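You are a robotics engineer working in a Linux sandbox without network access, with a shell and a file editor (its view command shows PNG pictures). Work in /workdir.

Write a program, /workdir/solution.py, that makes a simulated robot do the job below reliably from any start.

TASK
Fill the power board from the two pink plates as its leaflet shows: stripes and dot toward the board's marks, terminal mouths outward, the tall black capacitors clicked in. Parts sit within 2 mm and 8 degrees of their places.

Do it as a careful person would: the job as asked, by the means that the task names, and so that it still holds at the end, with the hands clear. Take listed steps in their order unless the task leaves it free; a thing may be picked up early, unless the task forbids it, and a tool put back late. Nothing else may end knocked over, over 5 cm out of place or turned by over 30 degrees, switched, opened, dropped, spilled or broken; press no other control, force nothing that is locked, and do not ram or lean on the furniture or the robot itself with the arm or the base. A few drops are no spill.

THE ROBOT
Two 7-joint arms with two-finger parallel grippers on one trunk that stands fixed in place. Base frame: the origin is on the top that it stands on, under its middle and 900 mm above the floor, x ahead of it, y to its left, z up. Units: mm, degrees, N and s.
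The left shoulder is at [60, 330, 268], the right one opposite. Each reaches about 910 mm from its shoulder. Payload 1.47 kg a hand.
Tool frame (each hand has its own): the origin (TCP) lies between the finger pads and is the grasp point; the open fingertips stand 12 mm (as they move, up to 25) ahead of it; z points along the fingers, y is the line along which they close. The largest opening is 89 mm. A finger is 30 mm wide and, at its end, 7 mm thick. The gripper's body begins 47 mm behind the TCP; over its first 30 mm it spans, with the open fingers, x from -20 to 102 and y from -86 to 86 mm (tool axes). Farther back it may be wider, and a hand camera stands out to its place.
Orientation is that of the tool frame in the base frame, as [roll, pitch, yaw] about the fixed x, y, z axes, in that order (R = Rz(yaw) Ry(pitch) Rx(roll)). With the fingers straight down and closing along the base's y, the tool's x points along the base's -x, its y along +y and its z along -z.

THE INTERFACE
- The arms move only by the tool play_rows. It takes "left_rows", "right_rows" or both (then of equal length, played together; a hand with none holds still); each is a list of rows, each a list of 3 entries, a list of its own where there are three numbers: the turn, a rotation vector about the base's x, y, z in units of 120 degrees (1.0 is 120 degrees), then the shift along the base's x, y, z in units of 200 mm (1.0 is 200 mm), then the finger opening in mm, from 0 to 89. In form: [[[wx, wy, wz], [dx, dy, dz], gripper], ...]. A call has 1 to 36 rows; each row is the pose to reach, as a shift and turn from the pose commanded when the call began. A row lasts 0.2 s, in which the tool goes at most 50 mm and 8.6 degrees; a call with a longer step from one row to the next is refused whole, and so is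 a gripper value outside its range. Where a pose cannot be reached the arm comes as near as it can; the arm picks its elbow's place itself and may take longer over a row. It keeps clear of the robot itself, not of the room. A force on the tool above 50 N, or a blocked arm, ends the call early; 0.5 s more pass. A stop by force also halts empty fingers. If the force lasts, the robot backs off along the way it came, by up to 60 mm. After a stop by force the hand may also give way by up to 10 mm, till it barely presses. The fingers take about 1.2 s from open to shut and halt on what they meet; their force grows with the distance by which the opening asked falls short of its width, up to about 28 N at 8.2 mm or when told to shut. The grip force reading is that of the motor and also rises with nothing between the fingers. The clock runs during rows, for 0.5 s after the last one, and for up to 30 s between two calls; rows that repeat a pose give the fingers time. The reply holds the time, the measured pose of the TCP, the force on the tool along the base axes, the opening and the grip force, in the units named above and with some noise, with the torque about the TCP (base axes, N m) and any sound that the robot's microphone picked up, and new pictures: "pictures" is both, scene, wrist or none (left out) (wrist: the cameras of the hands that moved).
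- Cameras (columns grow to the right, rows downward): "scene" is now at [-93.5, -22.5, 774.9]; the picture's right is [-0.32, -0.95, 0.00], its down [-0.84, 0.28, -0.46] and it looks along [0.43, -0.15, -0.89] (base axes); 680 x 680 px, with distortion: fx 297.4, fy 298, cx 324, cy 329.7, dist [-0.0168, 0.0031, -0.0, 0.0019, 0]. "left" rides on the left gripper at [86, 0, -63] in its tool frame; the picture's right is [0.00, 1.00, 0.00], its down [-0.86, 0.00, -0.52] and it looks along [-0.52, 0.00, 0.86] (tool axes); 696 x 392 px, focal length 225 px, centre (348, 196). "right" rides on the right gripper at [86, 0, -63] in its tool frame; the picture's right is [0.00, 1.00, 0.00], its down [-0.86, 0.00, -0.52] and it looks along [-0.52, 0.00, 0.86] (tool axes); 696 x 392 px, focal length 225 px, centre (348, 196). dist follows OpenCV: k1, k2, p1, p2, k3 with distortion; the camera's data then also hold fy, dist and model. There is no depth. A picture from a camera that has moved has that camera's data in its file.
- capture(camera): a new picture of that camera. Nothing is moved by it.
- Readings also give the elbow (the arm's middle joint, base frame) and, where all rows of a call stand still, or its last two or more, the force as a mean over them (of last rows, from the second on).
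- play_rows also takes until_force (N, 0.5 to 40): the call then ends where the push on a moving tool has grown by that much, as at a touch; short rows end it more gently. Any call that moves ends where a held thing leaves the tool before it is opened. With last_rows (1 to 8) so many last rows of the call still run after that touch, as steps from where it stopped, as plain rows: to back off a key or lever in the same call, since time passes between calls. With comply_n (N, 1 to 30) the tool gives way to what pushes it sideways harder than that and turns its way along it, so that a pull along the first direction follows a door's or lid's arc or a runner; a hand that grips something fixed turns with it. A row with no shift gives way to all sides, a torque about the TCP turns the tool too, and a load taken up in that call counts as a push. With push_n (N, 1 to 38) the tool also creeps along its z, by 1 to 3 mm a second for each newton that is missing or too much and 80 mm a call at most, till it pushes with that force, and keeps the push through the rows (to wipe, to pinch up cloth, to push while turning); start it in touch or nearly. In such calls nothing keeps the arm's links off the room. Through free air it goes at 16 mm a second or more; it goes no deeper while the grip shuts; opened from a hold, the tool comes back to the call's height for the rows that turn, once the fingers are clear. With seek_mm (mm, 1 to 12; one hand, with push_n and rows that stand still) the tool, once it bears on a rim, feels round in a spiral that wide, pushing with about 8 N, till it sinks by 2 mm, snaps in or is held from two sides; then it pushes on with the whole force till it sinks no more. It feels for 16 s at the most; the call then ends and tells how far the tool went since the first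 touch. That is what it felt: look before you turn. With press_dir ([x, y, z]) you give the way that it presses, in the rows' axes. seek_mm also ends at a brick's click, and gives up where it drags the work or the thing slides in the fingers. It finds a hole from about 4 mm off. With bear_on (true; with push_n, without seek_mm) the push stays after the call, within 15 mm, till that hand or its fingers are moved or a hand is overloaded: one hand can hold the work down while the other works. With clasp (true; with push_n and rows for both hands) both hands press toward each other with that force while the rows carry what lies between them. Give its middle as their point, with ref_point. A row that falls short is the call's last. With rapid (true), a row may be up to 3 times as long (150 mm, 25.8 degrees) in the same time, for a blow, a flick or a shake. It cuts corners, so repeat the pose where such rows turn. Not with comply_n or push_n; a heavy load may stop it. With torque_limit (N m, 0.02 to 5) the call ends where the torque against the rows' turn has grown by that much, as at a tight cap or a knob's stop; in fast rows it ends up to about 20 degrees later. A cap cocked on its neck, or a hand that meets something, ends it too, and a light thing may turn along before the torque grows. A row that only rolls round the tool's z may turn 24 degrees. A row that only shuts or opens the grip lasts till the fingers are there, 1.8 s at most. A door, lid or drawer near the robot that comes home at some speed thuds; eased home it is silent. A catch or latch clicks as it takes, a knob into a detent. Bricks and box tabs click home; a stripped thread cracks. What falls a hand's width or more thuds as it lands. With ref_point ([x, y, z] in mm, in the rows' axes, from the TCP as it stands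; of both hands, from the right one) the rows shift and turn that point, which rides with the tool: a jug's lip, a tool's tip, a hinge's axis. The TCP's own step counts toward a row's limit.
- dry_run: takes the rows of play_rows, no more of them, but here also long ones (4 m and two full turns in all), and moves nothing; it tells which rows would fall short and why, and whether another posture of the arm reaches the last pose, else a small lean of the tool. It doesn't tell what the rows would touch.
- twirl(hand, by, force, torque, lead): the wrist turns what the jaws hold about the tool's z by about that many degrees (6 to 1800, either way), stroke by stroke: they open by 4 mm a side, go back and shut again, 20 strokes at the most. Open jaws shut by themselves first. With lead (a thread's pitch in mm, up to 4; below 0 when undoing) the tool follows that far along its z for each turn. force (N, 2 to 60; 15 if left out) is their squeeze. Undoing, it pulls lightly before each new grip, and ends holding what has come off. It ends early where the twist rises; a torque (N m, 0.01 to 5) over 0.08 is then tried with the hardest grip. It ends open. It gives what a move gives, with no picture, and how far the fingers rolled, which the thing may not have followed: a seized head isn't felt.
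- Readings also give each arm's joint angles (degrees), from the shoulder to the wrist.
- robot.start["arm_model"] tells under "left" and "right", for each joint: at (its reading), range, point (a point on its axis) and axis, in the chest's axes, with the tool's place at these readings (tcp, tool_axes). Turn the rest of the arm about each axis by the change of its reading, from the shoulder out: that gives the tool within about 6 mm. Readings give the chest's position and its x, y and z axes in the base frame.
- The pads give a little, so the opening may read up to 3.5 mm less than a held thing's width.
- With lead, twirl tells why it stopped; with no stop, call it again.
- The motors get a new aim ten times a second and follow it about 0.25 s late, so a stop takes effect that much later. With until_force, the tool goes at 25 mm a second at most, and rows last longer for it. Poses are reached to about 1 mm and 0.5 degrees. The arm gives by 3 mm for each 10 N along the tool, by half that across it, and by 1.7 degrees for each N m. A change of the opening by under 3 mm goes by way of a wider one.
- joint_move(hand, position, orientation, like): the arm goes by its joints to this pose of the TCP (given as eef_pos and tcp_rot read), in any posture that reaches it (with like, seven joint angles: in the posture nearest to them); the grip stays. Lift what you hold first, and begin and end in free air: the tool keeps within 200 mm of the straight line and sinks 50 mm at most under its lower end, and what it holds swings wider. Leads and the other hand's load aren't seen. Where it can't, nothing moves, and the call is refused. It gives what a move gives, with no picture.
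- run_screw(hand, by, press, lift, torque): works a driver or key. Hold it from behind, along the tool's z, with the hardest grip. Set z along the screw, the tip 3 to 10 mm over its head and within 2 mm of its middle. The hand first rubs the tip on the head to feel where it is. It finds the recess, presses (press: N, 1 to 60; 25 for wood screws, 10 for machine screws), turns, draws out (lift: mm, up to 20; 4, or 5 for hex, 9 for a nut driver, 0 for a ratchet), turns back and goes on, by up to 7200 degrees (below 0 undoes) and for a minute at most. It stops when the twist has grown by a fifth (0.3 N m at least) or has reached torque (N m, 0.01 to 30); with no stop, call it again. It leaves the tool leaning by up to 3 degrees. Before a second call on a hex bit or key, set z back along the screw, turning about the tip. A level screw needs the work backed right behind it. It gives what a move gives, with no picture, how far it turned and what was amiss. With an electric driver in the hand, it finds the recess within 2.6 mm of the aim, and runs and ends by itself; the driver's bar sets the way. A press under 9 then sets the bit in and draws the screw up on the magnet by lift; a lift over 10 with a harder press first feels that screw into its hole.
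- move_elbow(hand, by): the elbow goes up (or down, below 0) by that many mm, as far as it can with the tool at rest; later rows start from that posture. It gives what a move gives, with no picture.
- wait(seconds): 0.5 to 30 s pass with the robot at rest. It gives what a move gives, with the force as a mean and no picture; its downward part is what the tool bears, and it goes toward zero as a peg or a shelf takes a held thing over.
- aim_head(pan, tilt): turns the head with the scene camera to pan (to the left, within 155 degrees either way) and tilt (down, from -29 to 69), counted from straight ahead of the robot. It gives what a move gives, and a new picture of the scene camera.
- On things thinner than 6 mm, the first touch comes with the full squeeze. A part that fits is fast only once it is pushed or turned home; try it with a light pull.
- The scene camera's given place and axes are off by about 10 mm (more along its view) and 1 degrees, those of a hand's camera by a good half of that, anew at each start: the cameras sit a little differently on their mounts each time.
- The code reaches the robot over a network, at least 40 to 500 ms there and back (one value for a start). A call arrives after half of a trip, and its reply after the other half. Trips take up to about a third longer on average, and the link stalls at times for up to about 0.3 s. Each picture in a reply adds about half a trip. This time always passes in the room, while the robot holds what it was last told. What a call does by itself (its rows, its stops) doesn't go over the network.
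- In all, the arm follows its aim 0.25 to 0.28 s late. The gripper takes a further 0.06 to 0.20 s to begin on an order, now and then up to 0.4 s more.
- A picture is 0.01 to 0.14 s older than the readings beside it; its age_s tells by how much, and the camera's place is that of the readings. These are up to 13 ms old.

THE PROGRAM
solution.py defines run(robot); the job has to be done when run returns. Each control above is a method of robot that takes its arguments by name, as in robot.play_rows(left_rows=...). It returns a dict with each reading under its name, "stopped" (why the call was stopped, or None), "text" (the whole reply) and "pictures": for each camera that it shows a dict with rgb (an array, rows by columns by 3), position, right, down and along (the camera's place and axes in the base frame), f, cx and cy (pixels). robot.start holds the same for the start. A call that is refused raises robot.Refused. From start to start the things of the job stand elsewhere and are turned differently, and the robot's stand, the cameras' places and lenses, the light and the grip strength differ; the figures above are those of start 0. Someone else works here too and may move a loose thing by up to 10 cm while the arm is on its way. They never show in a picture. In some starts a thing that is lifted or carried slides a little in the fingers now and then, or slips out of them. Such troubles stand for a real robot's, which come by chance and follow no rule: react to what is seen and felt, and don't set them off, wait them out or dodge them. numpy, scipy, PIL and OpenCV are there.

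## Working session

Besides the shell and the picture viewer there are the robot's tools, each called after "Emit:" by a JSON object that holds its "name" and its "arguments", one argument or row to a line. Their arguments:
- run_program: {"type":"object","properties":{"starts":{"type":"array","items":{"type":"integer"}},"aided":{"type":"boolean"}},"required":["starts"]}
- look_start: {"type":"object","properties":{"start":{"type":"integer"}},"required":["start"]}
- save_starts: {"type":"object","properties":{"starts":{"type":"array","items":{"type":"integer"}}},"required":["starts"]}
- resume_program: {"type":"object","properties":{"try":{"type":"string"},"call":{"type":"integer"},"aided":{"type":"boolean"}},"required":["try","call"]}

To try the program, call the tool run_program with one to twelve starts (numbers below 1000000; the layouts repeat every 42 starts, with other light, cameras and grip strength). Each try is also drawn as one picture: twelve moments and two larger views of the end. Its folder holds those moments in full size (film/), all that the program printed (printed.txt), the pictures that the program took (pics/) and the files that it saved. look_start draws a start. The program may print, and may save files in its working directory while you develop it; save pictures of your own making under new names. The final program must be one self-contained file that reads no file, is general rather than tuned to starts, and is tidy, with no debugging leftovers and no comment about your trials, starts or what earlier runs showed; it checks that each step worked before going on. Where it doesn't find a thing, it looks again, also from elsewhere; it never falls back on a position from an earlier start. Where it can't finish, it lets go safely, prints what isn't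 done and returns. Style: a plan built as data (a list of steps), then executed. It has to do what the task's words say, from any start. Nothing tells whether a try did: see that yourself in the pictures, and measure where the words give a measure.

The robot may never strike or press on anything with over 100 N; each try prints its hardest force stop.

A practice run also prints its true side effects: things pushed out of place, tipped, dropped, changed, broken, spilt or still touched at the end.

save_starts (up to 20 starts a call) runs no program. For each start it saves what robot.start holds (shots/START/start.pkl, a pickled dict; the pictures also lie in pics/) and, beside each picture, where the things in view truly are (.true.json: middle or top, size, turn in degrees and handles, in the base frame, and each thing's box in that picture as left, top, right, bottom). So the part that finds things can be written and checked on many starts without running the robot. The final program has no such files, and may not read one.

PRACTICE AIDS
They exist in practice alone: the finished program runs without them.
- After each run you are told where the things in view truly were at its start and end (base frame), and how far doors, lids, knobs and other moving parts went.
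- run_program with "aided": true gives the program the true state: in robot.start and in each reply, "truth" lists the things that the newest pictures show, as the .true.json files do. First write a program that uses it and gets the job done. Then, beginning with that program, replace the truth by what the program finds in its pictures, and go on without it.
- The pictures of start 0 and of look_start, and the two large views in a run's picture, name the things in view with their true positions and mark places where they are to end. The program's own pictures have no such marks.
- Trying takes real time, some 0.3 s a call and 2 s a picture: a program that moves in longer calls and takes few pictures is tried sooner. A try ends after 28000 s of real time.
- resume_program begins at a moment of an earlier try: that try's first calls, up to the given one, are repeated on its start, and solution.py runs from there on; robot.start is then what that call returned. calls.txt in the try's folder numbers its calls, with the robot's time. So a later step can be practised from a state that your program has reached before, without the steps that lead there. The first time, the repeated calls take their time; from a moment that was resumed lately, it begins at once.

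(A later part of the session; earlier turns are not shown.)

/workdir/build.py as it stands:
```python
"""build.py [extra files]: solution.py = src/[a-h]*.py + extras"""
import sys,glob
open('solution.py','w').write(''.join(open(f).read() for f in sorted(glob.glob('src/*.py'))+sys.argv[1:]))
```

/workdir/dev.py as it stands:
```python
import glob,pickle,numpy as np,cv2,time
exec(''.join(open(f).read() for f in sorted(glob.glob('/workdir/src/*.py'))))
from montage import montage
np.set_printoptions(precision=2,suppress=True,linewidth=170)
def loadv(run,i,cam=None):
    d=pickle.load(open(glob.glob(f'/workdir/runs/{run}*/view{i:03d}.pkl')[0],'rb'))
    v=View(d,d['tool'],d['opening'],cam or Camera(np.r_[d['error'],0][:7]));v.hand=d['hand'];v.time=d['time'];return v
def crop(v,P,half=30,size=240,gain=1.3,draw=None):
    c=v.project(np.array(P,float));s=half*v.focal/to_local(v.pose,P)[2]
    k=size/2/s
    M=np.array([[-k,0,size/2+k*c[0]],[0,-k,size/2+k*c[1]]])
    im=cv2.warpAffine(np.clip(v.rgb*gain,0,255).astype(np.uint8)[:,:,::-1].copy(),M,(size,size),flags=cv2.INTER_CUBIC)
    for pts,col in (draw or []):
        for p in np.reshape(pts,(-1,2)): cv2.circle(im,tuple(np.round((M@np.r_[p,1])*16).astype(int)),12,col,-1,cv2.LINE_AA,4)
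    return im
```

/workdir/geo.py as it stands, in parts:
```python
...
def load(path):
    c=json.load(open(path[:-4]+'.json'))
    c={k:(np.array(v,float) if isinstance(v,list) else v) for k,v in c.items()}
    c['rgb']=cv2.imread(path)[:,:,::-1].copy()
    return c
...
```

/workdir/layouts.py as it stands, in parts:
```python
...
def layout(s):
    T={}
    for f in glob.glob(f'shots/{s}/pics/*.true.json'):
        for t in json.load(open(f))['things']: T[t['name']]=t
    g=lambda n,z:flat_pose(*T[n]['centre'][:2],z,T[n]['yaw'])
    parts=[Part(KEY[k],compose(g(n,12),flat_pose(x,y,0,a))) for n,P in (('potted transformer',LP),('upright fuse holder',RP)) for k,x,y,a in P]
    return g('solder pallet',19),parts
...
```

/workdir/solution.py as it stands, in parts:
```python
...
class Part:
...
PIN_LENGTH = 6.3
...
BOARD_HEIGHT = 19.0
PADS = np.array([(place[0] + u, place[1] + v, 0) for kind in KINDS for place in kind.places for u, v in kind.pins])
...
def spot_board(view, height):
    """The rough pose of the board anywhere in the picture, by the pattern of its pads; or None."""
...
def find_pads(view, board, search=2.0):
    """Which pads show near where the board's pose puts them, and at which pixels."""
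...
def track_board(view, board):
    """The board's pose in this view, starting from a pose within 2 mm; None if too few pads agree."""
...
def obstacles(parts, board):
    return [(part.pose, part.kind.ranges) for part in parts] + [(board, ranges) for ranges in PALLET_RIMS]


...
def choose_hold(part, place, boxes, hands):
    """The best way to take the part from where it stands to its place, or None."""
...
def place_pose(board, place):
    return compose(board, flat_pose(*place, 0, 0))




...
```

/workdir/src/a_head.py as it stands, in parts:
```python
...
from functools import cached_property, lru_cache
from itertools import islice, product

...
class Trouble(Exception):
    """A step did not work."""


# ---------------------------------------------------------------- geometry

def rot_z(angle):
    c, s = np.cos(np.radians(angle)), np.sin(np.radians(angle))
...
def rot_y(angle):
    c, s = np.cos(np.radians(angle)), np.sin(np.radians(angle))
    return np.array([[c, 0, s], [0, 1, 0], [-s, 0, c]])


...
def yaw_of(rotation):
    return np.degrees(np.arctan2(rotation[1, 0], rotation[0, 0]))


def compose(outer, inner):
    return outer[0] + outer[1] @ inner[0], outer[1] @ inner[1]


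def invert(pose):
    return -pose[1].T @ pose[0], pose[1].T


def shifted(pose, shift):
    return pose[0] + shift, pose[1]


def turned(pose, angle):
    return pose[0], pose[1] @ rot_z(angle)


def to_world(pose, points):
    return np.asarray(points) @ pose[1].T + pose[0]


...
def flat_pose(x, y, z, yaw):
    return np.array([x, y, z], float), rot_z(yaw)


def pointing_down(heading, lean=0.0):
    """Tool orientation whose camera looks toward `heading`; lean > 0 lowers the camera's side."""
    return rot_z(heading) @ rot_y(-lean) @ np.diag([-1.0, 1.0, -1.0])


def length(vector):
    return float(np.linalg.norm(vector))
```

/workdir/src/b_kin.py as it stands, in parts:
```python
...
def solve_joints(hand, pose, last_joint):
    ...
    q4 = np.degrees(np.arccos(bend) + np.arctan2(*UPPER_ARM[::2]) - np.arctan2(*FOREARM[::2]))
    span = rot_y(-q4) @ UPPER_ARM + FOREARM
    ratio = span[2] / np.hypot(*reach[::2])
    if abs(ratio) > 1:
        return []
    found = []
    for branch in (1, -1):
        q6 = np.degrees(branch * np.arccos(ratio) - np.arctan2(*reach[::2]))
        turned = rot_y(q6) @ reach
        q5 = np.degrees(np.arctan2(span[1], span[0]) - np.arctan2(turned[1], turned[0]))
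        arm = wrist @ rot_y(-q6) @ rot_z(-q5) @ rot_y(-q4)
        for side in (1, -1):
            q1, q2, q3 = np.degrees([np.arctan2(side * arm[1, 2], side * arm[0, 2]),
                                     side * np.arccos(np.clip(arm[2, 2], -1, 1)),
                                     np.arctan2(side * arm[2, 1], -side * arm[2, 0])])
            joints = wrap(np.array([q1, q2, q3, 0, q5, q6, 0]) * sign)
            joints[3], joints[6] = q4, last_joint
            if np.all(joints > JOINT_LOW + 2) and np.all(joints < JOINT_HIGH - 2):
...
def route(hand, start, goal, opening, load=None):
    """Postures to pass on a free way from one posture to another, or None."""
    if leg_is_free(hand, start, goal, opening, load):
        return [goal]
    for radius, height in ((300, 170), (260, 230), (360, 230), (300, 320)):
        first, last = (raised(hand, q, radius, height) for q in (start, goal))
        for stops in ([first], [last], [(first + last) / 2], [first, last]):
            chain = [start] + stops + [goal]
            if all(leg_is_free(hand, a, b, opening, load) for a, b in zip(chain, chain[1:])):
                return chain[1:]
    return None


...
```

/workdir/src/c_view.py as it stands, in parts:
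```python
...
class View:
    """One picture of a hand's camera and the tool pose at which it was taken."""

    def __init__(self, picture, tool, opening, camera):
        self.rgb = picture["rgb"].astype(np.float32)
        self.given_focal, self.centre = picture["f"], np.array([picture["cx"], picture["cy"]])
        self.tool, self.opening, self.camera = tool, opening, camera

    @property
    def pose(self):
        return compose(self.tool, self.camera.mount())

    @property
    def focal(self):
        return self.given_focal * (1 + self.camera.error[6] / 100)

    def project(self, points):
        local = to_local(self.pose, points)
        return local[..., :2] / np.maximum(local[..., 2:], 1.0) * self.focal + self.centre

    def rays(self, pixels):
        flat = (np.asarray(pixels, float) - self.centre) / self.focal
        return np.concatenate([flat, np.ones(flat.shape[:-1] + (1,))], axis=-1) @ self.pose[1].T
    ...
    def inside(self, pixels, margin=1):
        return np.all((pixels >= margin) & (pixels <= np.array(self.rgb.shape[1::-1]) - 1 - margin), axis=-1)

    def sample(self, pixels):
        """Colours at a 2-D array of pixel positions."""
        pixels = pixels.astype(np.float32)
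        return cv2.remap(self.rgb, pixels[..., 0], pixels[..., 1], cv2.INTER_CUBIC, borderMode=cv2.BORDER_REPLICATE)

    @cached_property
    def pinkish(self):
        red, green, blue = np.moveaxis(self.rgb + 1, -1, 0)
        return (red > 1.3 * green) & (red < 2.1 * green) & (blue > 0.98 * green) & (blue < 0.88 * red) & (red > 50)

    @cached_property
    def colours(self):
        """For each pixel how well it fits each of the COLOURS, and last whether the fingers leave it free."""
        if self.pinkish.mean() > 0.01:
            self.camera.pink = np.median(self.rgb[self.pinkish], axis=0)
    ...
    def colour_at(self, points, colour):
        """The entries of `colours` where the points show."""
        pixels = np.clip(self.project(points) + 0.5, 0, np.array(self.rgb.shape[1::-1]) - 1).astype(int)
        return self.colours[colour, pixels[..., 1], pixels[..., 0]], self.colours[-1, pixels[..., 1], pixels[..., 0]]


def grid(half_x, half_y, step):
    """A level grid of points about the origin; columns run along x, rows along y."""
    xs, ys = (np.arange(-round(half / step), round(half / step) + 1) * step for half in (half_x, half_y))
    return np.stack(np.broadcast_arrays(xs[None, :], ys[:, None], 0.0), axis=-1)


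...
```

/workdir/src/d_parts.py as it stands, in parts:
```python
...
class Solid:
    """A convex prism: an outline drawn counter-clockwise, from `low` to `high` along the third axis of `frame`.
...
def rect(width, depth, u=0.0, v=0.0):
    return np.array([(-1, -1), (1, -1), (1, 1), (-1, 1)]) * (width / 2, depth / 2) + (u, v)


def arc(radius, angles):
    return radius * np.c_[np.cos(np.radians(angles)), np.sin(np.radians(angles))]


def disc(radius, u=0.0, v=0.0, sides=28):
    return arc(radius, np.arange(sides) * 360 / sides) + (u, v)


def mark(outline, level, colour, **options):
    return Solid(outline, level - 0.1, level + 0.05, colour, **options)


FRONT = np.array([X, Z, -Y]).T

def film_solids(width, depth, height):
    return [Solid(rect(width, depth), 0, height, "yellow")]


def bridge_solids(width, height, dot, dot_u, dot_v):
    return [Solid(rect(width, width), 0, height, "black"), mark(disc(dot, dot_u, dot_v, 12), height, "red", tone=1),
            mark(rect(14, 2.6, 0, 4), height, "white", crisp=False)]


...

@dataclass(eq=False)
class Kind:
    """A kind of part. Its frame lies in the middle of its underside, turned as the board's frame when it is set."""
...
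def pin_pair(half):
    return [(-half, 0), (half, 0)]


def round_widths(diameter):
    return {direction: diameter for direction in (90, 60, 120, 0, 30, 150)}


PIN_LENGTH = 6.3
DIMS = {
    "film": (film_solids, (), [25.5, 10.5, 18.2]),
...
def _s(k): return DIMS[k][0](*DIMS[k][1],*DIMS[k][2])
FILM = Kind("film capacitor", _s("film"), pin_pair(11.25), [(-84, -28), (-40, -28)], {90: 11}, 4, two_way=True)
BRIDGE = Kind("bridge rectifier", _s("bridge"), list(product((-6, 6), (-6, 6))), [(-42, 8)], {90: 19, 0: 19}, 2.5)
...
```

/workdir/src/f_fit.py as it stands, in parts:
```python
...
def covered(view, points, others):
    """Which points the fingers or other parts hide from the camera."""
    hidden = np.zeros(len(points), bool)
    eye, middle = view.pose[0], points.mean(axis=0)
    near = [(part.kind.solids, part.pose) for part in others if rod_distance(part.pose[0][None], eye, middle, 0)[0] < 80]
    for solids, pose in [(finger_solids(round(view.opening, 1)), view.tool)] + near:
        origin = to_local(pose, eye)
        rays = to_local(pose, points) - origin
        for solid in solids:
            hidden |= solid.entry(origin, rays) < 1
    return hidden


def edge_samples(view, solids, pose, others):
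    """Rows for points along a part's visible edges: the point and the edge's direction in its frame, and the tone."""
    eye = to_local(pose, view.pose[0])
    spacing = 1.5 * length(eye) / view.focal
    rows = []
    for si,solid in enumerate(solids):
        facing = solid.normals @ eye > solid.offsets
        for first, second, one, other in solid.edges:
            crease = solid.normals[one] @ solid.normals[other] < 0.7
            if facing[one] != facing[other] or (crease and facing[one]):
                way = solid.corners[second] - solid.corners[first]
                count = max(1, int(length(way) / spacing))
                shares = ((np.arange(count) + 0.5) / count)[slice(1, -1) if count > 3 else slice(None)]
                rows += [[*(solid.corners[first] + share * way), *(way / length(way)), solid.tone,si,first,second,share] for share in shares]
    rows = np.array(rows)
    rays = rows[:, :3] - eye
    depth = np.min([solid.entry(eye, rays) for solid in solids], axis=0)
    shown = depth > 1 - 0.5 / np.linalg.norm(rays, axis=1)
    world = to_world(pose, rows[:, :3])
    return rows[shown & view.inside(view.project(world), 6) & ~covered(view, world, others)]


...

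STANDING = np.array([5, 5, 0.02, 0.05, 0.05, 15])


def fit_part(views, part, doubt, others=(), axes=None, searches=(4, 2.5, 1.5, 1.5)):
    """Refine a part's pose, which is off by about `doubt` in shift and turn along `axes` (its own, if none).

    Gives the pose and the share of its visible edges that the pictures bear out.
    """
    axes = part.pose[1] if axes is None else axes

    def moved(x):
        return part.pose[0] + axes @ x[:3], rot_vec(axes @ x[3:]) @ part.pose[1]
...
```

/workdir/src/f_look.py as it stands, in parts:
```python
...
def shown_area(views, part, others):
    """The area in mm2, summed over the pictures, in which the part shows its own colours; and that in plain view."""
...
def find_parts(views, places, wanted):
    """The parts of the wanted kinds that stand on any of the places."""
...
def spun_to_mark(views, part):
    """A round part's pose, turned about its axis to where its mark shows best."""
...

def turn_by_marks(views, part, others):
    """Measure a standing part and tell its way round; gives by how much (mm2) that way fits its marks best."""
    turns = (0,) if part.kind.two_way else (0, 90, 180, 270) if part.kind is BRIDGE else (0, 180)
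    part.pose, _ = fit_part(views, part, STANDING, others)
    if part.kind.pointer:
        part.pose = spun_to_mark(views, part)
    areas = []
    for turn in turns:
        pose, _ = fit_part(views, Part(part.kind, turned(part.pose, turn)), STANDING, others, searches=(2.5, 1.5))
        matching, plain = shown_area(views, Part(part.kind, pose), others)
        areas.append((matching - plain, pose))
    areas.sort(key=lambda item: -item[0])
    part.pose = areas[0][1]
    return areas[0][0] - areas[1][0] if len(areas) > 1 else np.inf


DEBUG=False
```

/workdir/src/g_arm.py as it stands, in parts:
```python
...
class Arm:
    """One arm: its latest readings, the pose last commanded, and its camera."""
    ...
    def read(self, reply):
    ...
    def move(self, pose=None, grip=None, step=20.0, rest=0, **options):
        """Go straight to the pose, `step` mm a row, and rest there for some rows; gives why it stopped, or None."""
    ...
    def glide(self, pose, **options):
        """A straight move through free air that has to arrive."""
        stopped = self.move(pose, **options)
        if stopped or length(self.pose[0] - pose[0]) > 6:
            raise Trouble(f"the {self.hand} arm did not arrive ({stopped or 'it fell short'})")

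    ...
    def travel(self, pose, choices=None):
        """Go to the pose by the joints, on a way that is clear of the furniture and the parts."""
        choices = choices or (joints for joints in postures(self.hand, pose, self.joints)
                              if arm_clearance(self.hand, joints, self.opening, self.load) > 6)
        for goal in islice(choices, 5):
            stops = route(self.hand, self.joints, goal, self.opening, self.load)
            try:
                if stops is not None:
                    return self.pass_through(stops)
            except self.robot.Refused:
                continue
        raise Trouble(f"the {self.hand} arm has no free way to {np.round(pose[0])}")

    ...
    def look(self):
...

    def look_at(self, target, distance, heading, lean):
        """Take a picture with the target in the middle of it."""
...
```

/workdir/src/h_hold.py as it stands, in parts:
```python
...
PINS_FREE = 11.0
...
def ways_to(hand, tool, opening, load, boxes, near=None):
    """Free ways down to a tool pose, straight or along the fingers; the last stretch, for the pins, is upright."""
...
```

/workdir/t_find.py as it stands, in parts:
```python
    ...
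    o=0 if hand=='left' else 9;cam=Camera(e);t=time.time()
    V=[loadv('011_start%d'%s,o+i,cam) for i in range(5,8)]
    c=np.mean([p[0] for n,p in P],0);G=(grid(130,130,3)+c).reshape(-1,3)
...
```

View /workdir/v/ov.png

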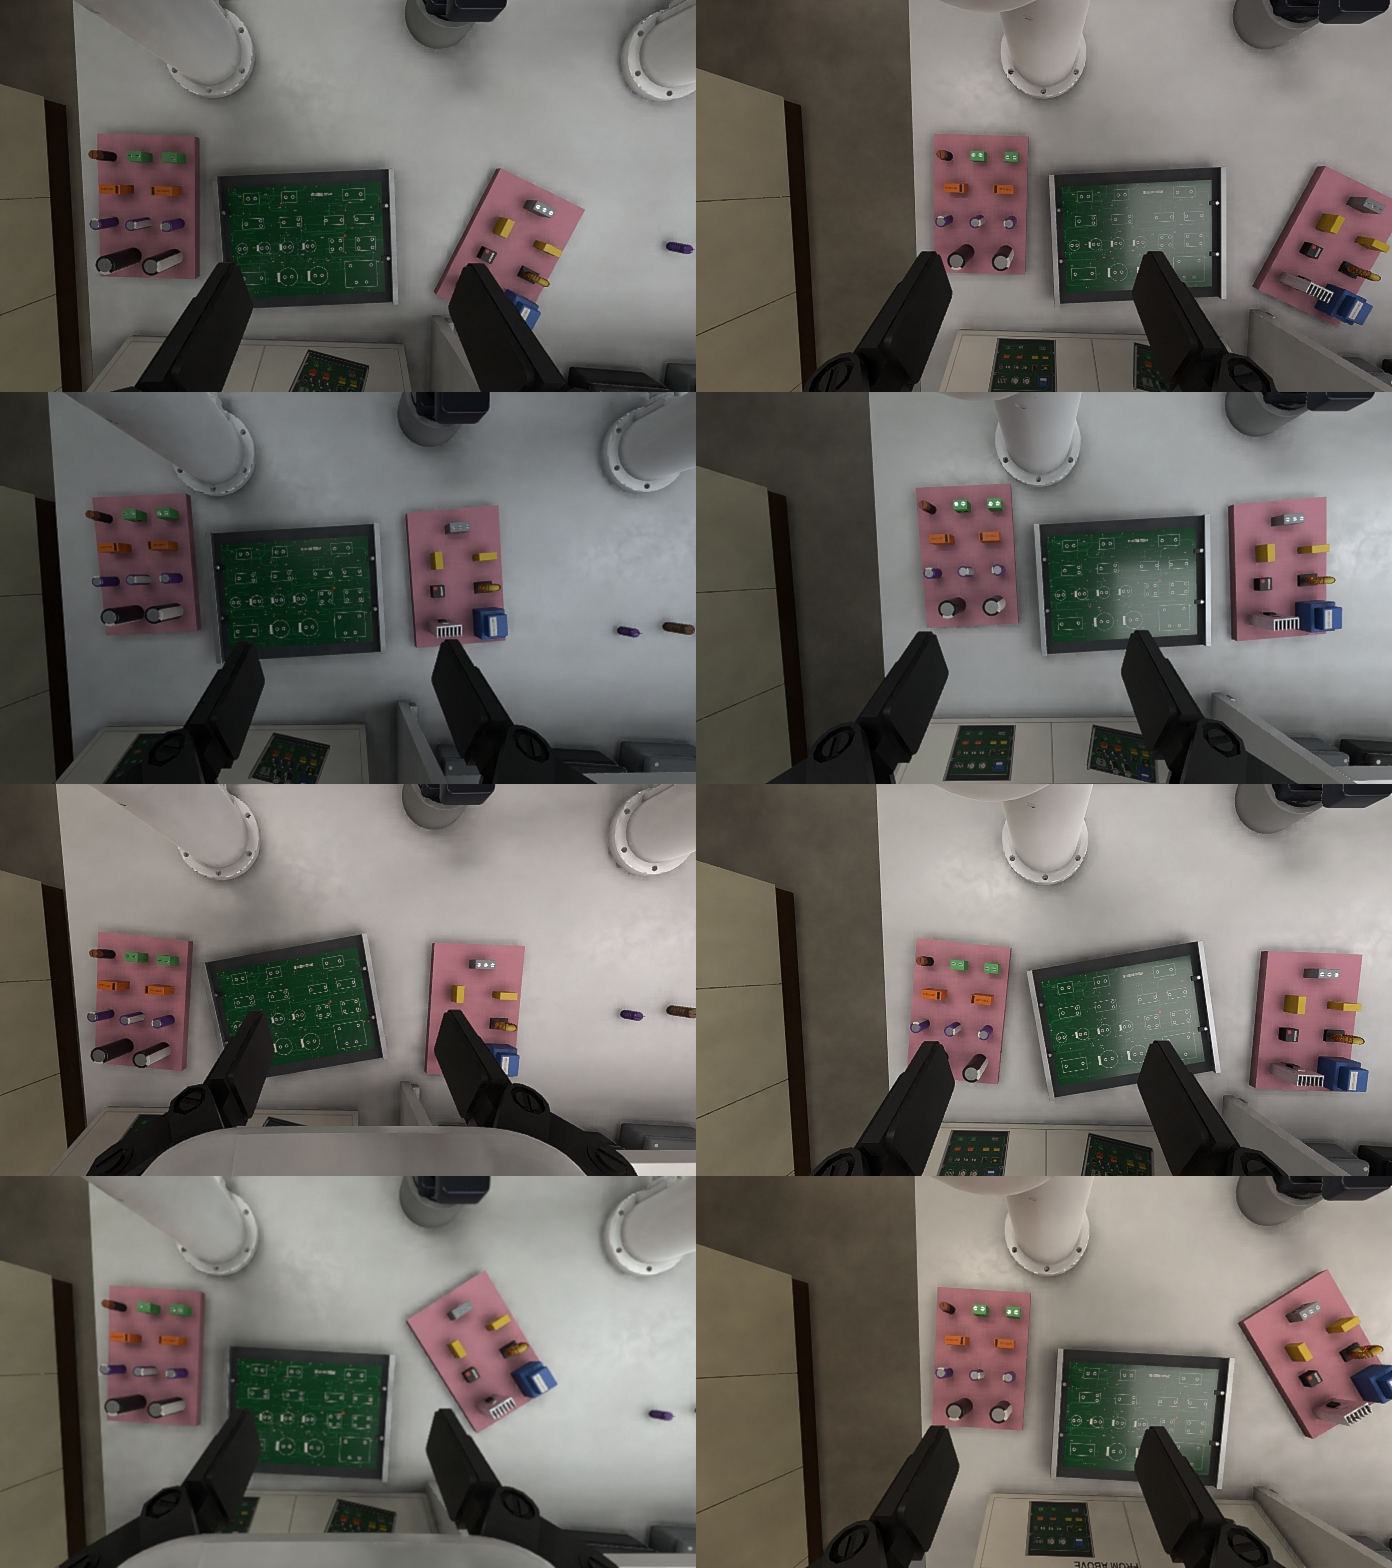

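```bash
cd /workdir && export OMP_NUM_THREADS=1 OPENBLAS_NUM_THREADS=1 && rm -rf src_old && cp -r src src_old && python3 - <<'E'
import re
p='src/d_parts.py';s=open(p).read()
a=s.index('def film_solids');b=s.index('@dataclass(eq=False)\nclass Kind')
s=s[:a]+'''def bridge_solids():
    return [Solid(rect(18.3, 18.3), 0, 10.2, "black"), mark(disc(2.65, -5, -5, 12), 10.2, "red", tone=1),
            mark(rect(14, 2.6, 0, 4), 10.2, "white", crisp=False)]


def terminal_solids(colour, ways):
    solids = [Solid(rect(10 * ways - 0.65, 13.5), 0, 18.1, colour)]
    for u in (np.arange(ways) - (ways - 1) / 2) * 10:
        screw = mark(disc(2.75, u, 1.05, 12), 18.1, "white", crisp=colour != "grey")
        solids += [screw, mark(rect(5.2, 3.8, u, 7.7), 6.75, "dark", frame=FRONT, tone=-1)]
    return solids


def relay_solids():
    return [Solid(rect(28.2, 12.4), 0, 20.2, "orange"), mark(rect(4, 11, -10.5), 20.2, "black", tone=-1)]


def fuse_solids():
    return [Solid(disc(6.9), 0, 17.9, "black"), Solid(disc(6.0), 17.9, 25.0, "brown"),
            mark(rect(10.5, 1.3), 25.0, "black", tone=-1)]


def can_solids(colour, radius, height, lid):
    stripe = np.vstack([arc(radius + 0.2, np.linspace(-35, 35, 5)), arc(lid + 0.5, [35, -35])])
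    return [Solid(disc(radius), 0, height, colour), Solid(stripe, 0, height + 0.1, "white"),
            mark(disc(lid), height + 0.1, "white", tone=1)]


def transformer_solids():
    return [Solid(rect(42.8, 36.25), 0, 20.8, "blue"), Solid(rect(30.3, 26.5), 20.8, 32.2, "blue"),
            mark(rect(26.3, 9.2, 0, -6.9), 32.2, "white", tone=1)]


def choke_solids():
    solids = [Solid(rect(27.4, 17.6), 0, 2.6, "black")]
    for angle in range(0, 360, 30):
        frame = rot_y(angle)
        wound = 30 < angle % 180 < 150
        along, across = 16 * frame[2, 0], 16 * frame[2, 2]
        solids.append(Solid(disc(4.5 + 0.6 * wound, 0, across + 9.5, 10), along - 3.6, along + 3.6,
                            "copper" if wound else "yellow", frame=frame @ np.array([Y, Z, X]).T, crisp=False))
    return solids


def regulator_solids():
    comb = [(rect(1.3, 13.6, u, 1.1), "steel") for u in np.linspace(-16.75, 16.75, 7)]
    comb.append((rect(34.8, 2.2, 0, -6.8), "mirror"))
    return ([Solid(outline, 0, 37.4, colour, crisp=False) for outline, colour in comb]
            + [mark(outline, 37.4, colour, tone=1) for outline, colour in comb]
            + [Solid(rect(9.4, 4.1, 0, -9.95), 9.8, 19.1, "black")])


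'''+s[b:]
a=s.index('DIMS = {');b=s.index('FILM = Kind')
s=s[:a]+'''FILM = Kind("film capacitor", [Solid(rect(25.5, 10.5), 0, 18.2, "yellow")], pin_pair(11.25),
            [(-84, -28), (-40, -28)], {90: 11}, 4, two_way=True)
BRIDGE = Kind("bridge rectifier", bridge_solids(), list(product((-6, 6), (-6, 6))), [(-42, 8)], {90: 19, 0: 19}, 2.5)
MAINS = Kind("mains terminal", terminal_solids("grey", 3), pin_pair(10), [(-70, -64)], {90: 14, 0: 30}, 4)
TERMINAL = Kind("output terminal", terminal_solids("green", 2), pin_pair(5), [(22, -64), (76, -64)], {90: 14, 0: 20}, 4)
RELAY = Kind("output relay", relay_solids(), [(-11, 3.75), (-11, -3.75), (10, 0)], [(22, -28), (76, -28)], {90: 13}, 5)
FUSE = Kind("fuse holder", fuse_solids(), pin_pair(3.75), [(94, 8)], round_widths(14), 6, two_way=True,
            pointer=(np.c_[np.linspace(-4.5, 4.5, 13), np.zeros(13), np.full(13, 25.0)], -1))
FILTER = Kind("filter capacitor", can_solids("purple", 7.9, 24.2, 5.65), pin_pair(3.75), [(-4, 8), (29, 8), (62, 8)],
              round_widths(16), 7, pointer=(np.c_[arc(7, np.arange(-36, 37, 3)), np.full(25, 24.2)], 1))
TRANSFORMER = Kind("transformer", transformer_solids(), [(-7.5, 12.5), (7.5, 12.5), (-15, -12.5), (15, -12.5)],
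                   [(-76, 52)], {90: 37, 0: 44}, 6)
CHOKE = Kind("ring choke", choke_solids(), list(product((-10, 10), (-6, 6))), [(-84, 8)], {90: 11}, 8, two_way=True)
REGULATOR = Kind("regulator", regulator_solids(), pin_pair(12.7), [(82, 52)], {0: 35}, 16)
SNAP_IN = Kind("snap-in capacitor", can_solids("black", 12.25, 39.6, 8.9), pin_pair(5), [(-14, 52), (30, 52)],
               round_widths(25), 16, clicks=True, pointer=(np.c_[arc(11, np.arange(-36, 37, 3)), np.full(25, 39.6)], 1))
# In the order of the leaflet's steps.
KINDS = (FILM, BRIDGE, MAINS, TERMINAL, RELAY, FUSE, FILTER, TRANSFORMER, CHOKE, REGULATOR, SNAP_IN)


'''
open(p,'w').write(s)
p='src/f_fit.py';s=open(p).read()
s=s.replace("for si,solid in enumerate(solids):","for solid in solids:").replace(",si,first,second,share] for share in shares]","] for share in shares]")
open(p,'w').write(s)
p='src/f_look.py';s=open(p).read()
s=re.sub(r"        if DEBUG: print.*\n","",s).replace("DEBUG=False\n","")
open(p,'w').write(s)
p='src/h_hold.py';s=open(p).read()
s=re.sub(r" *if DEBUG: print.*\n","",s)
open(p,'w').write(s)
p='dev.py';s=open(p).read()
s=s.replace("from montage","KEY=dict(zip('film bridge mains term relay fuse filter transformer choke reg snap'.split(),KINDS))\nfrom montage")
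open(p,'w').write(s)
E
tail -5 src/f_look.py; python3 - <<'E'
import pickle,glob,numpy as np
L=[];R=[]
for f in glob.glob('/workdir/shots/*/start.pkl'):
    d=pickle.load(open(f,'rb'));L.append(np.r_[d['left_eef_pos'],d['left_joint angles'],d['left_grip_width']]);R.append(np.r_[d['right_eef_pos'],d['right_joint angles'],d['right_grip_width']])
np.set_printoptions(precision=0,suppress=True,linewidth=150)
for A in (L,R): print(len(A),np.min(A,0),np.max(A,0),sep='\n')
print([k for k in d if k not in('pictures','arm_model')])
E
```

```text
    areas.sort(key=lambda item: -item[0])
    part.pose = areas[0][1]
    return areas[0][0] - areas[1][0] if len(areas) > 1 else np.inf


46
[ 384.  -85.  219.  -13.    2.   -1.   81.  -13.   66. -139.   88.]
[ 535.   -2.  347.   47.   24.   62.  106.    0.   84. -128.   89.]
46
[  68. -731.  239.  -89.  -39.   -8.  113.   -2.   64.   91.   88.]
[ 368. -388.  349.  -50.  -14.   29.  133.   18.   83.  151.   89.]
['stopped', 'text', 'time', 'left_eef_pos', 'left_tcp_rot', 'left_wrist_force', 'left_moment', 'left_grip_width', 'left_finger_force', 'left_joint angles', 'left_elbow', 'right_eef_pos', 'right_tcp_rot', 'right_wrist_force', 'right_moment', 'right_grip_width', 'right_finger_force', 'right_joint angles', 'right_elbow', 'chest position', 'chest axes', 'head pan, tilt']
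```

```bash
cd /workdir && export OMP_NUM_THREADS=1 OPENBLAS_NUM_THREADS=1 && python3 - <<'E'
p='src/f_look.py';s=open(p).read()
a=s.index('def turn_by_marks')
s=s[:a]+'''def measure_standing(views, part, others):
    """Measure a standing part and tell its way round by its marks.

    Gives the share of its edges that the pictures bear out, and by how much (mm2) that way round fits best.
    """
    def fitted(pose, searches):
        return fit_part(views, Part(part.kind, pose), STANDING, others, searches=searches)

    pose, share = fitted(part.pose, WIDE_SEARCH)
    if share < 0.65:
        starts = [shifted(turned(part.pose, turn), part.pose[1] @ (0, v, 0))
                  for turn, v in product((0, -12, 12, 180, 168, 192), (0, -3, 3))]
        pose, share = max((fitted(start, WIDE_SEARCH) for start in starts), key=lambda fit: fit[1])
    if part.kind.pointer:
        pose = spun_to_mark(views, Part(part.kind, pose))
    ways = []
    for turn in (0,) if part.kind.two_way else (0, 90, 180, 270) if part.kind is BRIDGE else (0, 180):
        way, share = fitted(turned(pose, turn), WIDE_SEARCH[1:])
        matching, plain = shown_area(views, Part(part.kind, way), others)
        ways.append((matching - plain + 300 * share, way, share))
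    ways.sort(key=lambda item: -item[0])
    evidence, part.pose, share = ways[0]
    return share, evidence - ways[1][0] if len(ways) > 1 else np.inf


def patches(view, mask, level, least):
    """The middles of the patches of the bench that a picture's mask marks, larger than `least` mm2, largest first."""
    points = grid(210, 500, 4) + (240, -170, level)
    pixels = view.project(points).astype(np.float32)
    marked = cv2.remap(mask.astype(np.uint8), pixels[..., 0], pixels[..., 1], cv2.INTER_NEAREST)
    marked = cv2.morphologyEx(cv2.morphologyEx(marked, cv2.MORPH_OPEN, np.ones((2, 2))), cv2.MORPH_CLOSE, np.ones((5, 5)))
    count, labels = cv2.connectedComponents(marked)
    found = sorted((points[labels == label] for label in range(1, count)), key=len, reverse=True)
    return [np.r_[cv2.minAreaRect(patch[:, :2].astype(np.float32))[0], level] for patch in found if len(patch) * 16 > least]


def plate_places(views, middle):
    """Points all over the pink plate that lies round `middle`."""
    points = grid(150, 150, 3) + middle
    pink = np.mean([view.colour_at(points, 0)[0] for view in views], axis=0) > 0.6
    count, labels = cv2.connectedComponents(cv2.morphologyEx(pink.astype(np.uint8), cv2.MORPH_CLOSE, np.ones((7, 7))))
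    if count < 2:
        raise Trouble("a pink plate is not where it was seen")
    largest = labels == 1 + np.bincount(labels.ravel())[1:].argmax()
    area = cv2.fillConvexPoly(np.zeros(pink.shape, np.uint8), cv2.convexHull(np.argwhere(largest)[:, ::-1].astype(np.int32)), 1)
    return points[cv2.erode(area, np.ones((3, 3))) > 0]


'''
open(p,'w').write(s)
p='src/f_fit.py';s=open(p).read()
s=s.replace("STANDING = np.array([5, 5, 0.02, 0.05, 0.05, 15])\n","STANDING = np.array([5, 5, 0.02, 0.05, 0.05, 15])\nWIDE_SEARCH = (4, 2.5, 1.5, 1.5)\n").replace("searches=(4, 2.5, 1.5, 1.5)):","searches=WIDE_SEARCH):")
open(p,'w').write(s)
p='src/c_view.py';s=open(p).read()
s=s.replace('''    @cached_property
    def colours(self):''','''    @property
    def greenish(self):
        red, green, blue = np.moveaxis(self.rgb + 5, -1, 0)
        return (green > 1.2 * red) & (green > 1.08 * blue)

    @cached_property
    def colours(self):''')
open(p,'w').write(s)
E
cat > src/i_bench.py <<'E'
# ---------------------------------------------------------------- knowing where things are

PLATE_HEIGHT = 12.0
PARKED = {"left": (np.array([330.0, 450, 260]), pointing_down(-90)),
          "right": (np.array([210.0, -590, 260]), pointing_down(-60))}
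# Viewpoints: where to aim from the thing's middle, the distance, the heading and the lean.
BENCH_VIEWS = (((290, -130), 340, 0, -28), ((270, -200), 340, 90, -28), ((290, -60), 340, 0, -28),
               ((270, -300), 340, 0, -28), ((270, -130), 340, -90, -28))
BOARD_VIEWS = (((0, 0), 220, 0, -20), ((25, 55), 170, 90, -10), ((-25, -55), 165, -100, -5), ((-45, 45), 175, 160, -10),
               ((-30, -40), 150, 0, 0), ((0, 0), 170, 45, 0), ((0, 0), 170, -45, 0), ((0, 0), 200, 130, -15))
PLATE_VIEWS = (((0, 0), 185, 0, -25), ((0, 0), 175, 120, -5), ((0, 0), 175, -120, -5), ((0, 0), 175, 60, -5),
               ((0, 0), 175, -60, -5), ((0, 0), 175, 180, -5))


class Bench:
    """The work place: the arms, the board, the parts that wait and those that are set."""

    def __init__(self, robot):
        self.arms = {hand: Arm(robot, hand) for hand in PARKED}
        self.working, self.calibrated = None, set()
        self.board = self.board_spot = None
        self.plates, self.waiting, self.fitted = [], [], {}

    def parts(self, but=None):
        placed = [Part(kind, compose(self.board, pose)) for kind, pose in self.fitted.values()]
        return placed + [part for part in self.waiting if part is not but]

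    def boxes(self, but=None):
        return obstacles(self.parts(but), self.board)

    def clear_start(self):
        """Bring the left hand out from over the shelf, and the right one out of its way."""
        left = self.arms["left"]
        left.glide(shifted(left.aim, Z * max(0, 310 - left.aim[0][2])), step=45)
        left.glide((np.array([330.0, 0, 330]), left.aim[1]), step=45)
        self.arms["right"].travel(PARKED["right"])
        self.working = left

    def park(self):
        if self.working:
            self.working.travel(PARKED[self.working.hand])
            self.working = None

    def use(self, hand):
        """Give the bench to that arm, with its camera calibrated."""
        if self.working is not self.arms[hand]:
            self.park()
            self.working = self.arms[hand]
        if hand not in self.calibrated:
            self.calibrate()
        return self.working

    def views(self, middle, viewpoints):
        """Pictures of a spot from one viewpoint after another, leaving out those that the arm cannot take."""
        for aim, distance, heading, lean in viewpoints:
            try:
                yield self.working.look_at(middle + np.r_[aim, 0], distance, heading, lean)
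            except NoWay:
                continue

    def overview(self):
        """Find roughly where the board and the two plates lie."""
        for view in self.views(Z * PLATE_HEIGHT, BENCH_VIEWS):
            boards = patches(view, view.greenish, BOARD_HEIGHT, 9000)
            plates = patches(view, view.pinkish, PLATE_HEIGHT, 9000)
            if boards and len(plates) >= 2:
                self.board_spot, self.plates = boards[0], sorted(plates[:2], key=lambda middle: -middle[1])
                return
        raise Trouble("the board and the two pink plates were not all seen")

    def calibrate(self):
        """Learn from the board's pads how the working hand's camera sits, and where the board is."""
        arm = self.working
        for _ in range(3):
            sightings = []
            for view in self.views(self.board_spot, BOARD_VIEWS):
                rough = spot_board(view, BOARD_HEIGHT)
                if rough:
                    board = rough
                    sightings.append((view, *find_pads(view, rough)))
                if len(sightings) == 5:
                    break
            if len(sightings) >= 3:
                board, misfit = calibrate(arm.camera, sightings, board)
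                if misfit < 0.4:
                    self.board, self.board_spot = board, board[0]
                    self.calibrated.add(arm.hand)
                    return
            arm.camera.error = np.zeros(7)
            self.overview()
        raise Trouble("the board's pads were not seen well enough")

    def survey(self, middle):
        """Find the parts that stand on a plate, and which way round each is."""
        self.use("left" if middle[1] > self.board_spot[1] else "right")
        viewing = self.views(middle, PLATE_VIEWS)
        views = list(islice(viewing, 3))
        elsewhere = [part for part in self.waiting if length(part.pose[0] - middle) > 150]
        wanted = [kind for kind in KINDS for place in kind.places if place not in self.fitted]
        for part in elsewhere:
            wanted.remove(part.kind)
        while True:
            parts = find_parts(views, plate_places(views, middle), wanted)
            measures = [measure_standing(views, part, [other for other in parts if other is not part]) for part in parts]
            self.waiting = elsewhere + [part for part, (share, _) in zip(parts, measures) if share > 0.5]
            unsure = any(share > 0.5 and margin < 40 for share, margin in measures)
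            view = unsure and next(viewing, None)
            if not view:
                return
            views.append(view)

    def find_waiting(self, kind):
        """A part of that kind that is still to be set; looks for it if none is known."""
        for attempt in range(3):
            for middle in [None] + self.plates:
                if middle is not None:
                    self.survey(middle)
                known = [part for part in self.waiting if part.kind is kind]
                if known:
                    return known[0]
            self.overview()
        raise Trouble(f"no {kind.name} was found")

    def follow_board(self, view):
        """Bring the board's pose up to date from a picture; gives how far its pads have moved."""
        board = track_board(view, self.board)
        if board is None:
            rough = spot_board(view, BOARD_HEIGHT)
            board = rough and track_board(view, flat_pose(*rough[0][:2], BOARD_HEIGHT, yaw_of(rough[1])))
        if board is None:
            raise Trouble("the board is not where it was")
        moved = np.linalg.norm(to_world(board, PADS) - to_world(self.board, PADS), axis=1).max()
        self.board, self.board_spot = board, board[0]
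        return moved


E
cat > src/j_set.py <<'E'
# ---------------------------------------------------------------- setting a part

GRIPPED = np.array([2, 1, 0.05, 0.1, 0.1, 5])
CARRIED = np.array([3, 2, 0.05, 0.5, 2, 5])


class Setting:
    """The setting of one part on its place."""

    def __init__(self, bench, kind, place):
        self.bench, self.kind, self.place = bench, kind, place
        self.part = bench.find_waiting(kind)
        hands = ("left", "right") if self.part.pose[0][1] > bench.board_spot[1] else ("right", "left")
        self.hold = choose_hold(self.part, place_pose(bench.board, place), bench.boxes(self.part), hands)
        if self.hold is None:
            raise Trouble(f"no way was found to take the {kind.name}")
        self.arm = bench.use(self.hold.hand)
        self.held = invert(self.hold.tool)

    @property
    def seat(self):
        """The part's pose when it is set."""
        return turned(place_pose(self.bench.board, self.place), self.hold.turn)

    def tool_for(self, pose):
        return compose(pose, invert(self.held))

    def height(self):
        """Of the held part's underside over the board."""
        return compose(self.arm.pose, self.held)[0][2] - BOARD_HEIGHT

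    def hover(self, pose):
        """Go to where a free way down begins that brings the part to the pose; gives the offset from there."""
        tool, load = self.tool_for(pose), to_world(self.held, self.kind.hull)
        ways = ways_to(self.arm.hand, tool, self.hold.opening, load, self.bench.boxes(self.part), self.arm.joints)
        way = next(ways, None)
        if way is None:
            raise Trouble(f"there is no room for the hand with the {self.kind.name}")
        self.arm.travel(None, chain([way.joints], (other.joints for other in ways if np.all(other.hover == way.hover))))
        return way.hover

    def measure_held(self, view, doubt):
        pose, share = fit_part([view], Part(self.kind, compose(view.tool, self.held)), doubt,
                               self.bench.parts(self.part), view.tool[1])
        if share < 0.4:
            raise Trouble(f"the {self.kind.name} is not seen in the fingers")
        self.held = compose(invert(view.tool), pose)

    def take(self):
        arm, part = self.arm, self.part
        arm.move(grip=self.hold.opening)
        offset = self.hover(part.pose)
        pose, share = fit_part([arm.look()], part, STANDING, self.bench.parts(part))
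        if share < 0.45:
            self.bench.waiting.remove(part)
            raise Trouble(f"the {self.kind.name} is not where it was")
        part.pose = pose
        tool = self.tool_for(pose)
        arm.glide(shifted(tool, Z * PINS_FREE), step=12, until_force=10)
        arm.glide(tool, step=4, until_force=10)
        arm.move(grip=0, rest=2)
        if abs(arm.opening - self.hold.width) > 2.5:
            raise Trouble(f"the fingers closed to {arm.opening} mm on the {self.kind.name}")
        self.held = compose(invert(arm.pose), pose)
        self.measure_held(arm.look(), GRIPPED)
        arm.load = to_world(self.held, self.kind.hull)
        arm.glide(shifted(tool, Z * PINS_FREE), step=3)
        arm.glide(shifted(tool, offset), step=15)
        self.measure_held(arm.look(), CARRIED)

    def line_up(self):
        """Bring the pins just over their holes."""
        arm = self.arm
        self.offset = self.hover(self.seat)
        for height in (PINS_FREE, PIN_LENGTH + 2.2):
            view = arm.look()
            self.bench.follow_board(view)
            self.measure_held(view, CARRIED)
            arm.glide(shifted(self.tool_for(self.seat), Z * height), step=12, until_force=10)

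    def insert(self):
        arm = self.arm
        arm.move(shifted(arm.aim, -Z * 12), step=1.5, until_force=6)
        clicked = "snap" in str(arm.reply.get("heard"))
        if self.height() > 1.5:
            arm.move(rest=3, push_n=25 if self.kind.clicks else 12, seek_mm=4, press_dir=[0, 0, -1])
            arm.aim = arm.pose
            clicked = clicked or "snap" in str(arm.reply.get("heard"))
        if self.height() > 1.5:
            raise Trouble(f"the {self.kind.name} does not go in")
        if self.kind.clicks and not clicked:
            raise Trouble(f"the {self.kind.name} did not click")

    def let_go(self):
        arm, bench = self.arm, self.bench
        arm.move(grip=self.hold.opening, rest=1)
        arm.load, start = None, arm.aim
        arm.move(shifted(start, Z * PINS_FREE), step=6)
        arm.glide(shifted(start, self.offset), step=15)
        view = arm.look()
        bench.follow_board(view)
        self.part.pose, share = fit_part([view], Part(self.kind, self.seat), STANDING, bench.parts(self.part))
        shift, turn = compose(invert(self.seat), self.part.pose)
        if share < 0.4 or length(shift) > 1.5 or abs(yaw_of(turn)) > 6:
            raise Trouble(f"the {self.kind.name} does not sit on its place")
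        bench.waiting.remove(self.part)
        bench.fitted[self.place] = self.kind, flat_pose(*self.place, 0, self.hold.turn)


def set_part(bench, kind, place):
    setting = Setting(bench, kind, place)
    setting.take()
    setting.line_up()
    setting.insert()
    setting.let_go()


# ---------------------------------------------------------------- the plan

@dataclass
class Step:
    name: str
    action: callable
    details: tuple = ()


PLAN = [
    Step("bring the arms to their starting places", Bench.clear_start),
    Step("find the board and the plates", Bench.overview),
    Step("measure the board", Bench.calibrate),
    *(Step(f"set the {kind.name} at {place}", set_part, (kind, place)) for kind in KINDS for place in kind.places),
    Step("take the hands away", Bench.park),
]


def run(robot):
    bench = Bench(robot)
    for number, step in enumerate(PLAN):
        try:
            step.action(bench, *step.details)
        except Trouble as trouble:
            print(f"Stopped because {trouble}. Not done: " + "; ".join(step.name for step in PLAN[number:number + 1]))
            return
    print("All parts are set.")
E
python3 - <<'E'
p='/workdir/src/a_head.py';s=open(p).read()
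s=s.replace("import islice, product","import chain, islice, product")
s=s.replace('''    """A step did not work."""
''','''    """A step did not work."""


class NoWay(Trouble):
    """An arm cannot get where it should, and has not tried."""
''')
open(p,'w').write(s)
p='/workdir/src/b_kin.py';s=open(p).read()
s=s.replace("chain = [start] + stops + [goal]","path = [start] + stops + [goal]").replace("zip(chain, chain[1:])","zip(path, path[1:])").replace("return chain[1:]","return path[1:]")
s=s.replace("turned = rot_y(q6) @ reach","bent = rot_y(q6) @ reach").replace("np.arctan2(turned[1], turned[0])","np.arctan2(bent[1], bent[0])")
open(p,'w').write(s)
p='/workdir/src/g_arm.py';s=open(p).read()
s=s.replace('''raise Trouble(f"the {self.hand} arm has no free way to {np.round(pose[0])}")''','''raise NoWay(f"the {self.hand} arm has no free way")''')
open(p,'w').write(s)
E
cat > dbg.py <<'E'


# ---- development logging
import pickle as _pk, time as _tm, traceback as _tb
_log=open('log.txt','w',buffering=1);_views=[];_T={}
np.set_printoptions(precision=2,suppress=True,linewidth=220)
def LOG(*a): print(*a,file=_log)
def _sh(p): return p and np.round(np.r_[p[0],Rotation.from_matrix(p[1]).as_euler('xyz',degrees=True)],2)
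_read=Arm.read;_look=Arm.look
def _r(s,rep):
    _read(s,rep)
    ex={k:v for k,v in rep.items() if k not in s.robot.start and 'mean' not in k and 'allow' not in k and 'so far' not in k and 'stopped' not in k and k!='truth'}
    LOG('    .',s.hand[0],rep['time'],np.round(s.pose[0],1),'q',np.round(s.joints).astype(int),'F',np.round(s.force,1),'g',s.opening,rep[s.hand+'_finger_force'],(rep['stopped'] or '')[:160],ex or '')
def _l(s):
    rep=s.robot.capture(camera=s.hand);v=View(rep['pictures'][s.hand],s.pose,s.opening,s.camera)
    _pk.dump(dict(hand=s.hand,rgb=v.rgb.astype(np.uint8),tool=v.tool,opening=v.opening,error=s.camera.error,pink=s.camera.pink,f=v.given_focal,cx=v.centre[0],cy=v.centre[1],time=s.reply['time'],truth=rep.get('truth')),open('view%03d.pkl'%len(_views),'wb'))
    LOG('  VIEW',len(_views),{k:x for k,x in rep.items() if k in('heard',)} or '');_views.append(0);return v
Arm.read=_r;Arm.look=_l
def _wrap(owner,name,show):
    d=globals() if owner is None else None
    if (name not in d) if d else not hasattr(owner,name): return
    f=d[name] if d else getattr(owner,name)
    def g(*a,**k):
        t=_tm.process_time()
        try: r=f(*a,**k)
        except Exception as e:
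            if not getattr(e,'_l',0):
                e._l=1;LOG('!!',name,type(e).__name__,e)
                if not isinstance(e,Trouble): LOG(_tb.format_exc())
            raise
        m=show(r,*a)
        if m is not None: LOG(' ',name,m,'(%.1fs)'%(_tm.process_time()-t))
        return r
    if d: d[name]=g
    else: setattr(owner,name,g)
_depth=[0]
_ms=measure_standing
def measure_standing(v,p,o):
    _depth[0]+=1;r=_ms(v,p,o);_depth[0]-=1;LOG('  part',p.kind.name,_sh(p.pose)[[0,1,2,5]],'%.2f %.0f'%r);return r
_wrap(None,'fit_part',lambda r,v,p,*a:None if _depth[0] else '%s share %.2f moved %s'%(p.kind.name,r[1],_sh(compose(invert(p.pose),r[0]))))
_wrap(None,'calibrate',lambda r,c,S,b:'%s %.2f %s %s'%(_sh(r[0]),r[1],c.error,[len(x[1]) for x in S]))
_wrap(None,'track_board',lambda r,v,b:str(r and _sh(r)[[0,1,2,5]]))
_wrap(None,'spot_board',lambda r,*a:str(r and _sh(r)[[0,1,2,5]]))
_wrap(None,'patches',lambda r,*a:str(np.round(r).tolist()))
_wrap(None,'find_parts',lambda r,*a:len(r))
_wrap(None,'choose_hold',lambda r,p,*a:'== %s at %s %s'%(p.kind.name,_sh(p.pose)[[0,1,2,5]],r and '%s %d/%d turn %d'%(r.hand,round(yaw_of(r.tool[1]@np.diag([-1,1,-1]))),round(np.degrees(np.arcsin(-r.tool[1][2,0]))),r.turn)))
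_wrap(Setting,'measure_held',lambda r,s,*a:_sh(compose(s.held,s.hold.tool)))
_wrap(Setting,'insert',lambda r,s:'height %.2f'%s.height())
for _n in ('take','line_up','let_go'): _wrap(Setting,_n,lambda r,*a:'')
for _n in ('travel','glide'): _wrap(Arm,_n,lambda r,*a:None)
E
python3 build.py dbg.py && python3 -c "
import os;os.chdir('/tmp');exec(open('/workdir/solution.py').read());print(len(PLAN))" && cat > t_ov.py <<'E'
from layouts import *
for s in (14,24,30,33,12,23,7,40):
    board,parts=layout(s)
    for i in (0,9):
        v=loadv('011_start%d'%s,i);print(s,i,np.round(patches(v,v.greenish,19,9000)-board[0]).tolist(),np.round(patches(v,v.pinkish,12,9000)).tolist(),np.round(np.mean([p.pose[0] for p in parts[:7]],0)),np.round(np.mean([p.pose[0] for p in parts[7:]],0)))
E
python3 t_ov.py
```

```text
21
14 0 [[9.0, 2.0, 0.0]] [[290.0, -426.0, 12.0], [358.0, 120.0, 12.0]] [355. 109.  12.] [ 278. -423.   12.]
14 9 [[6.0, -59.0, 0.0]] [[288.0, -422.0, 12.0], [351.0, 108.0, 12.0]] [355. 109.  12.] [ 278. -423.   12.]
24 0 [[8.0, 2.0, 0.0]] [[239.0, -427.0, 12.0], [259.0, 37.0, 12.0]] [259.  43.  12.] [ 224. -435.   12.]
24 9 [[-4.0, -7.0, 0.0]] [[226.0, -441.0, 12.0], [247.0, 26.0, 12.0]] [259.  43.  12.] [ 224. -435.   12.]
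30 0 [[-8.0, 11.0, 0.0]] [[307.0, -439.0, 12.0], [323.0, 64.0, 12.0]] [338.  67.  12.] [ 308. -460.   12.]
30 9 [[18.0, -48.0, 0.0]] [[340.0, 70.0, 12.0], [322.0, -459.0, 12.0]] [338.  67.  12.] [ 308. -460.   12.]
33 0 [[-1.0, 3.0, 0.0]] [[251.0, -417.0, 12.0], [246.0, 73.0, 12.0]] [248.  83.  12.] [ 245. -428.   12.]
33 9 [[2.0, -54.0, 0.0]] [[256.0, -423.0, 12.0], [248.0, 84.0, 12.0]] [248.  83.  12.] [ 245. -428.   12.]
12 0 [[10.0, 9.0, 0.0]] [[216.0, -450.0, 12.0], [291.0, 76.0, 12.0]] [283.  70.  12.] [ 205. -466.   12.]
12 9 [[3.0, -64.0, 0.0]] [[201.0, -475.0, 12.0], [268.0, 68.0, 12.0]] [283.  70.  12.] [ 205. -466.   12.]
23 0 [[-1.0, 5.0, 0.0]] [[309.0, -464.0, 12.0], [323.0, 71.0, 12.0]] [330.  60.  12.] [ 305. -468.   12.]
23 9 [[-2.0, -22.0, 0.0]] [[330.0, 67.0, 12.0], [320.0, -467.0, 12.0]] [330.  60.  12.] [ 305. -468.   12.]
7 0 [[2.0, 7.0, 0.0]] [[258.0, -462.0, 12.0], [344.0, 61.0, 12.0]] [347.  61.  12.] [ 254. -478.   12.]
7 9 [[11.0, 0.0, 0.0]] [[270.0, -483.0, 12.0], [346.0, 60.0, 12.0]] [347.  61.  12.] [ 254. -478.   12.]
40 0 [[7.0, 5.0, 0.0]] [[301.0, -448.0, 12.0], [245.0, 56.0, 12.0]] [243.  56.  12.] [ 292. -453.   12.]
40 9 [[-5.0, -8.0, 0.0]] [[231.0, 37.0, 12.0], [291.0, -453.0, 12.0]] [243.  56.  12.] [ 292. -453.   12.]
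```

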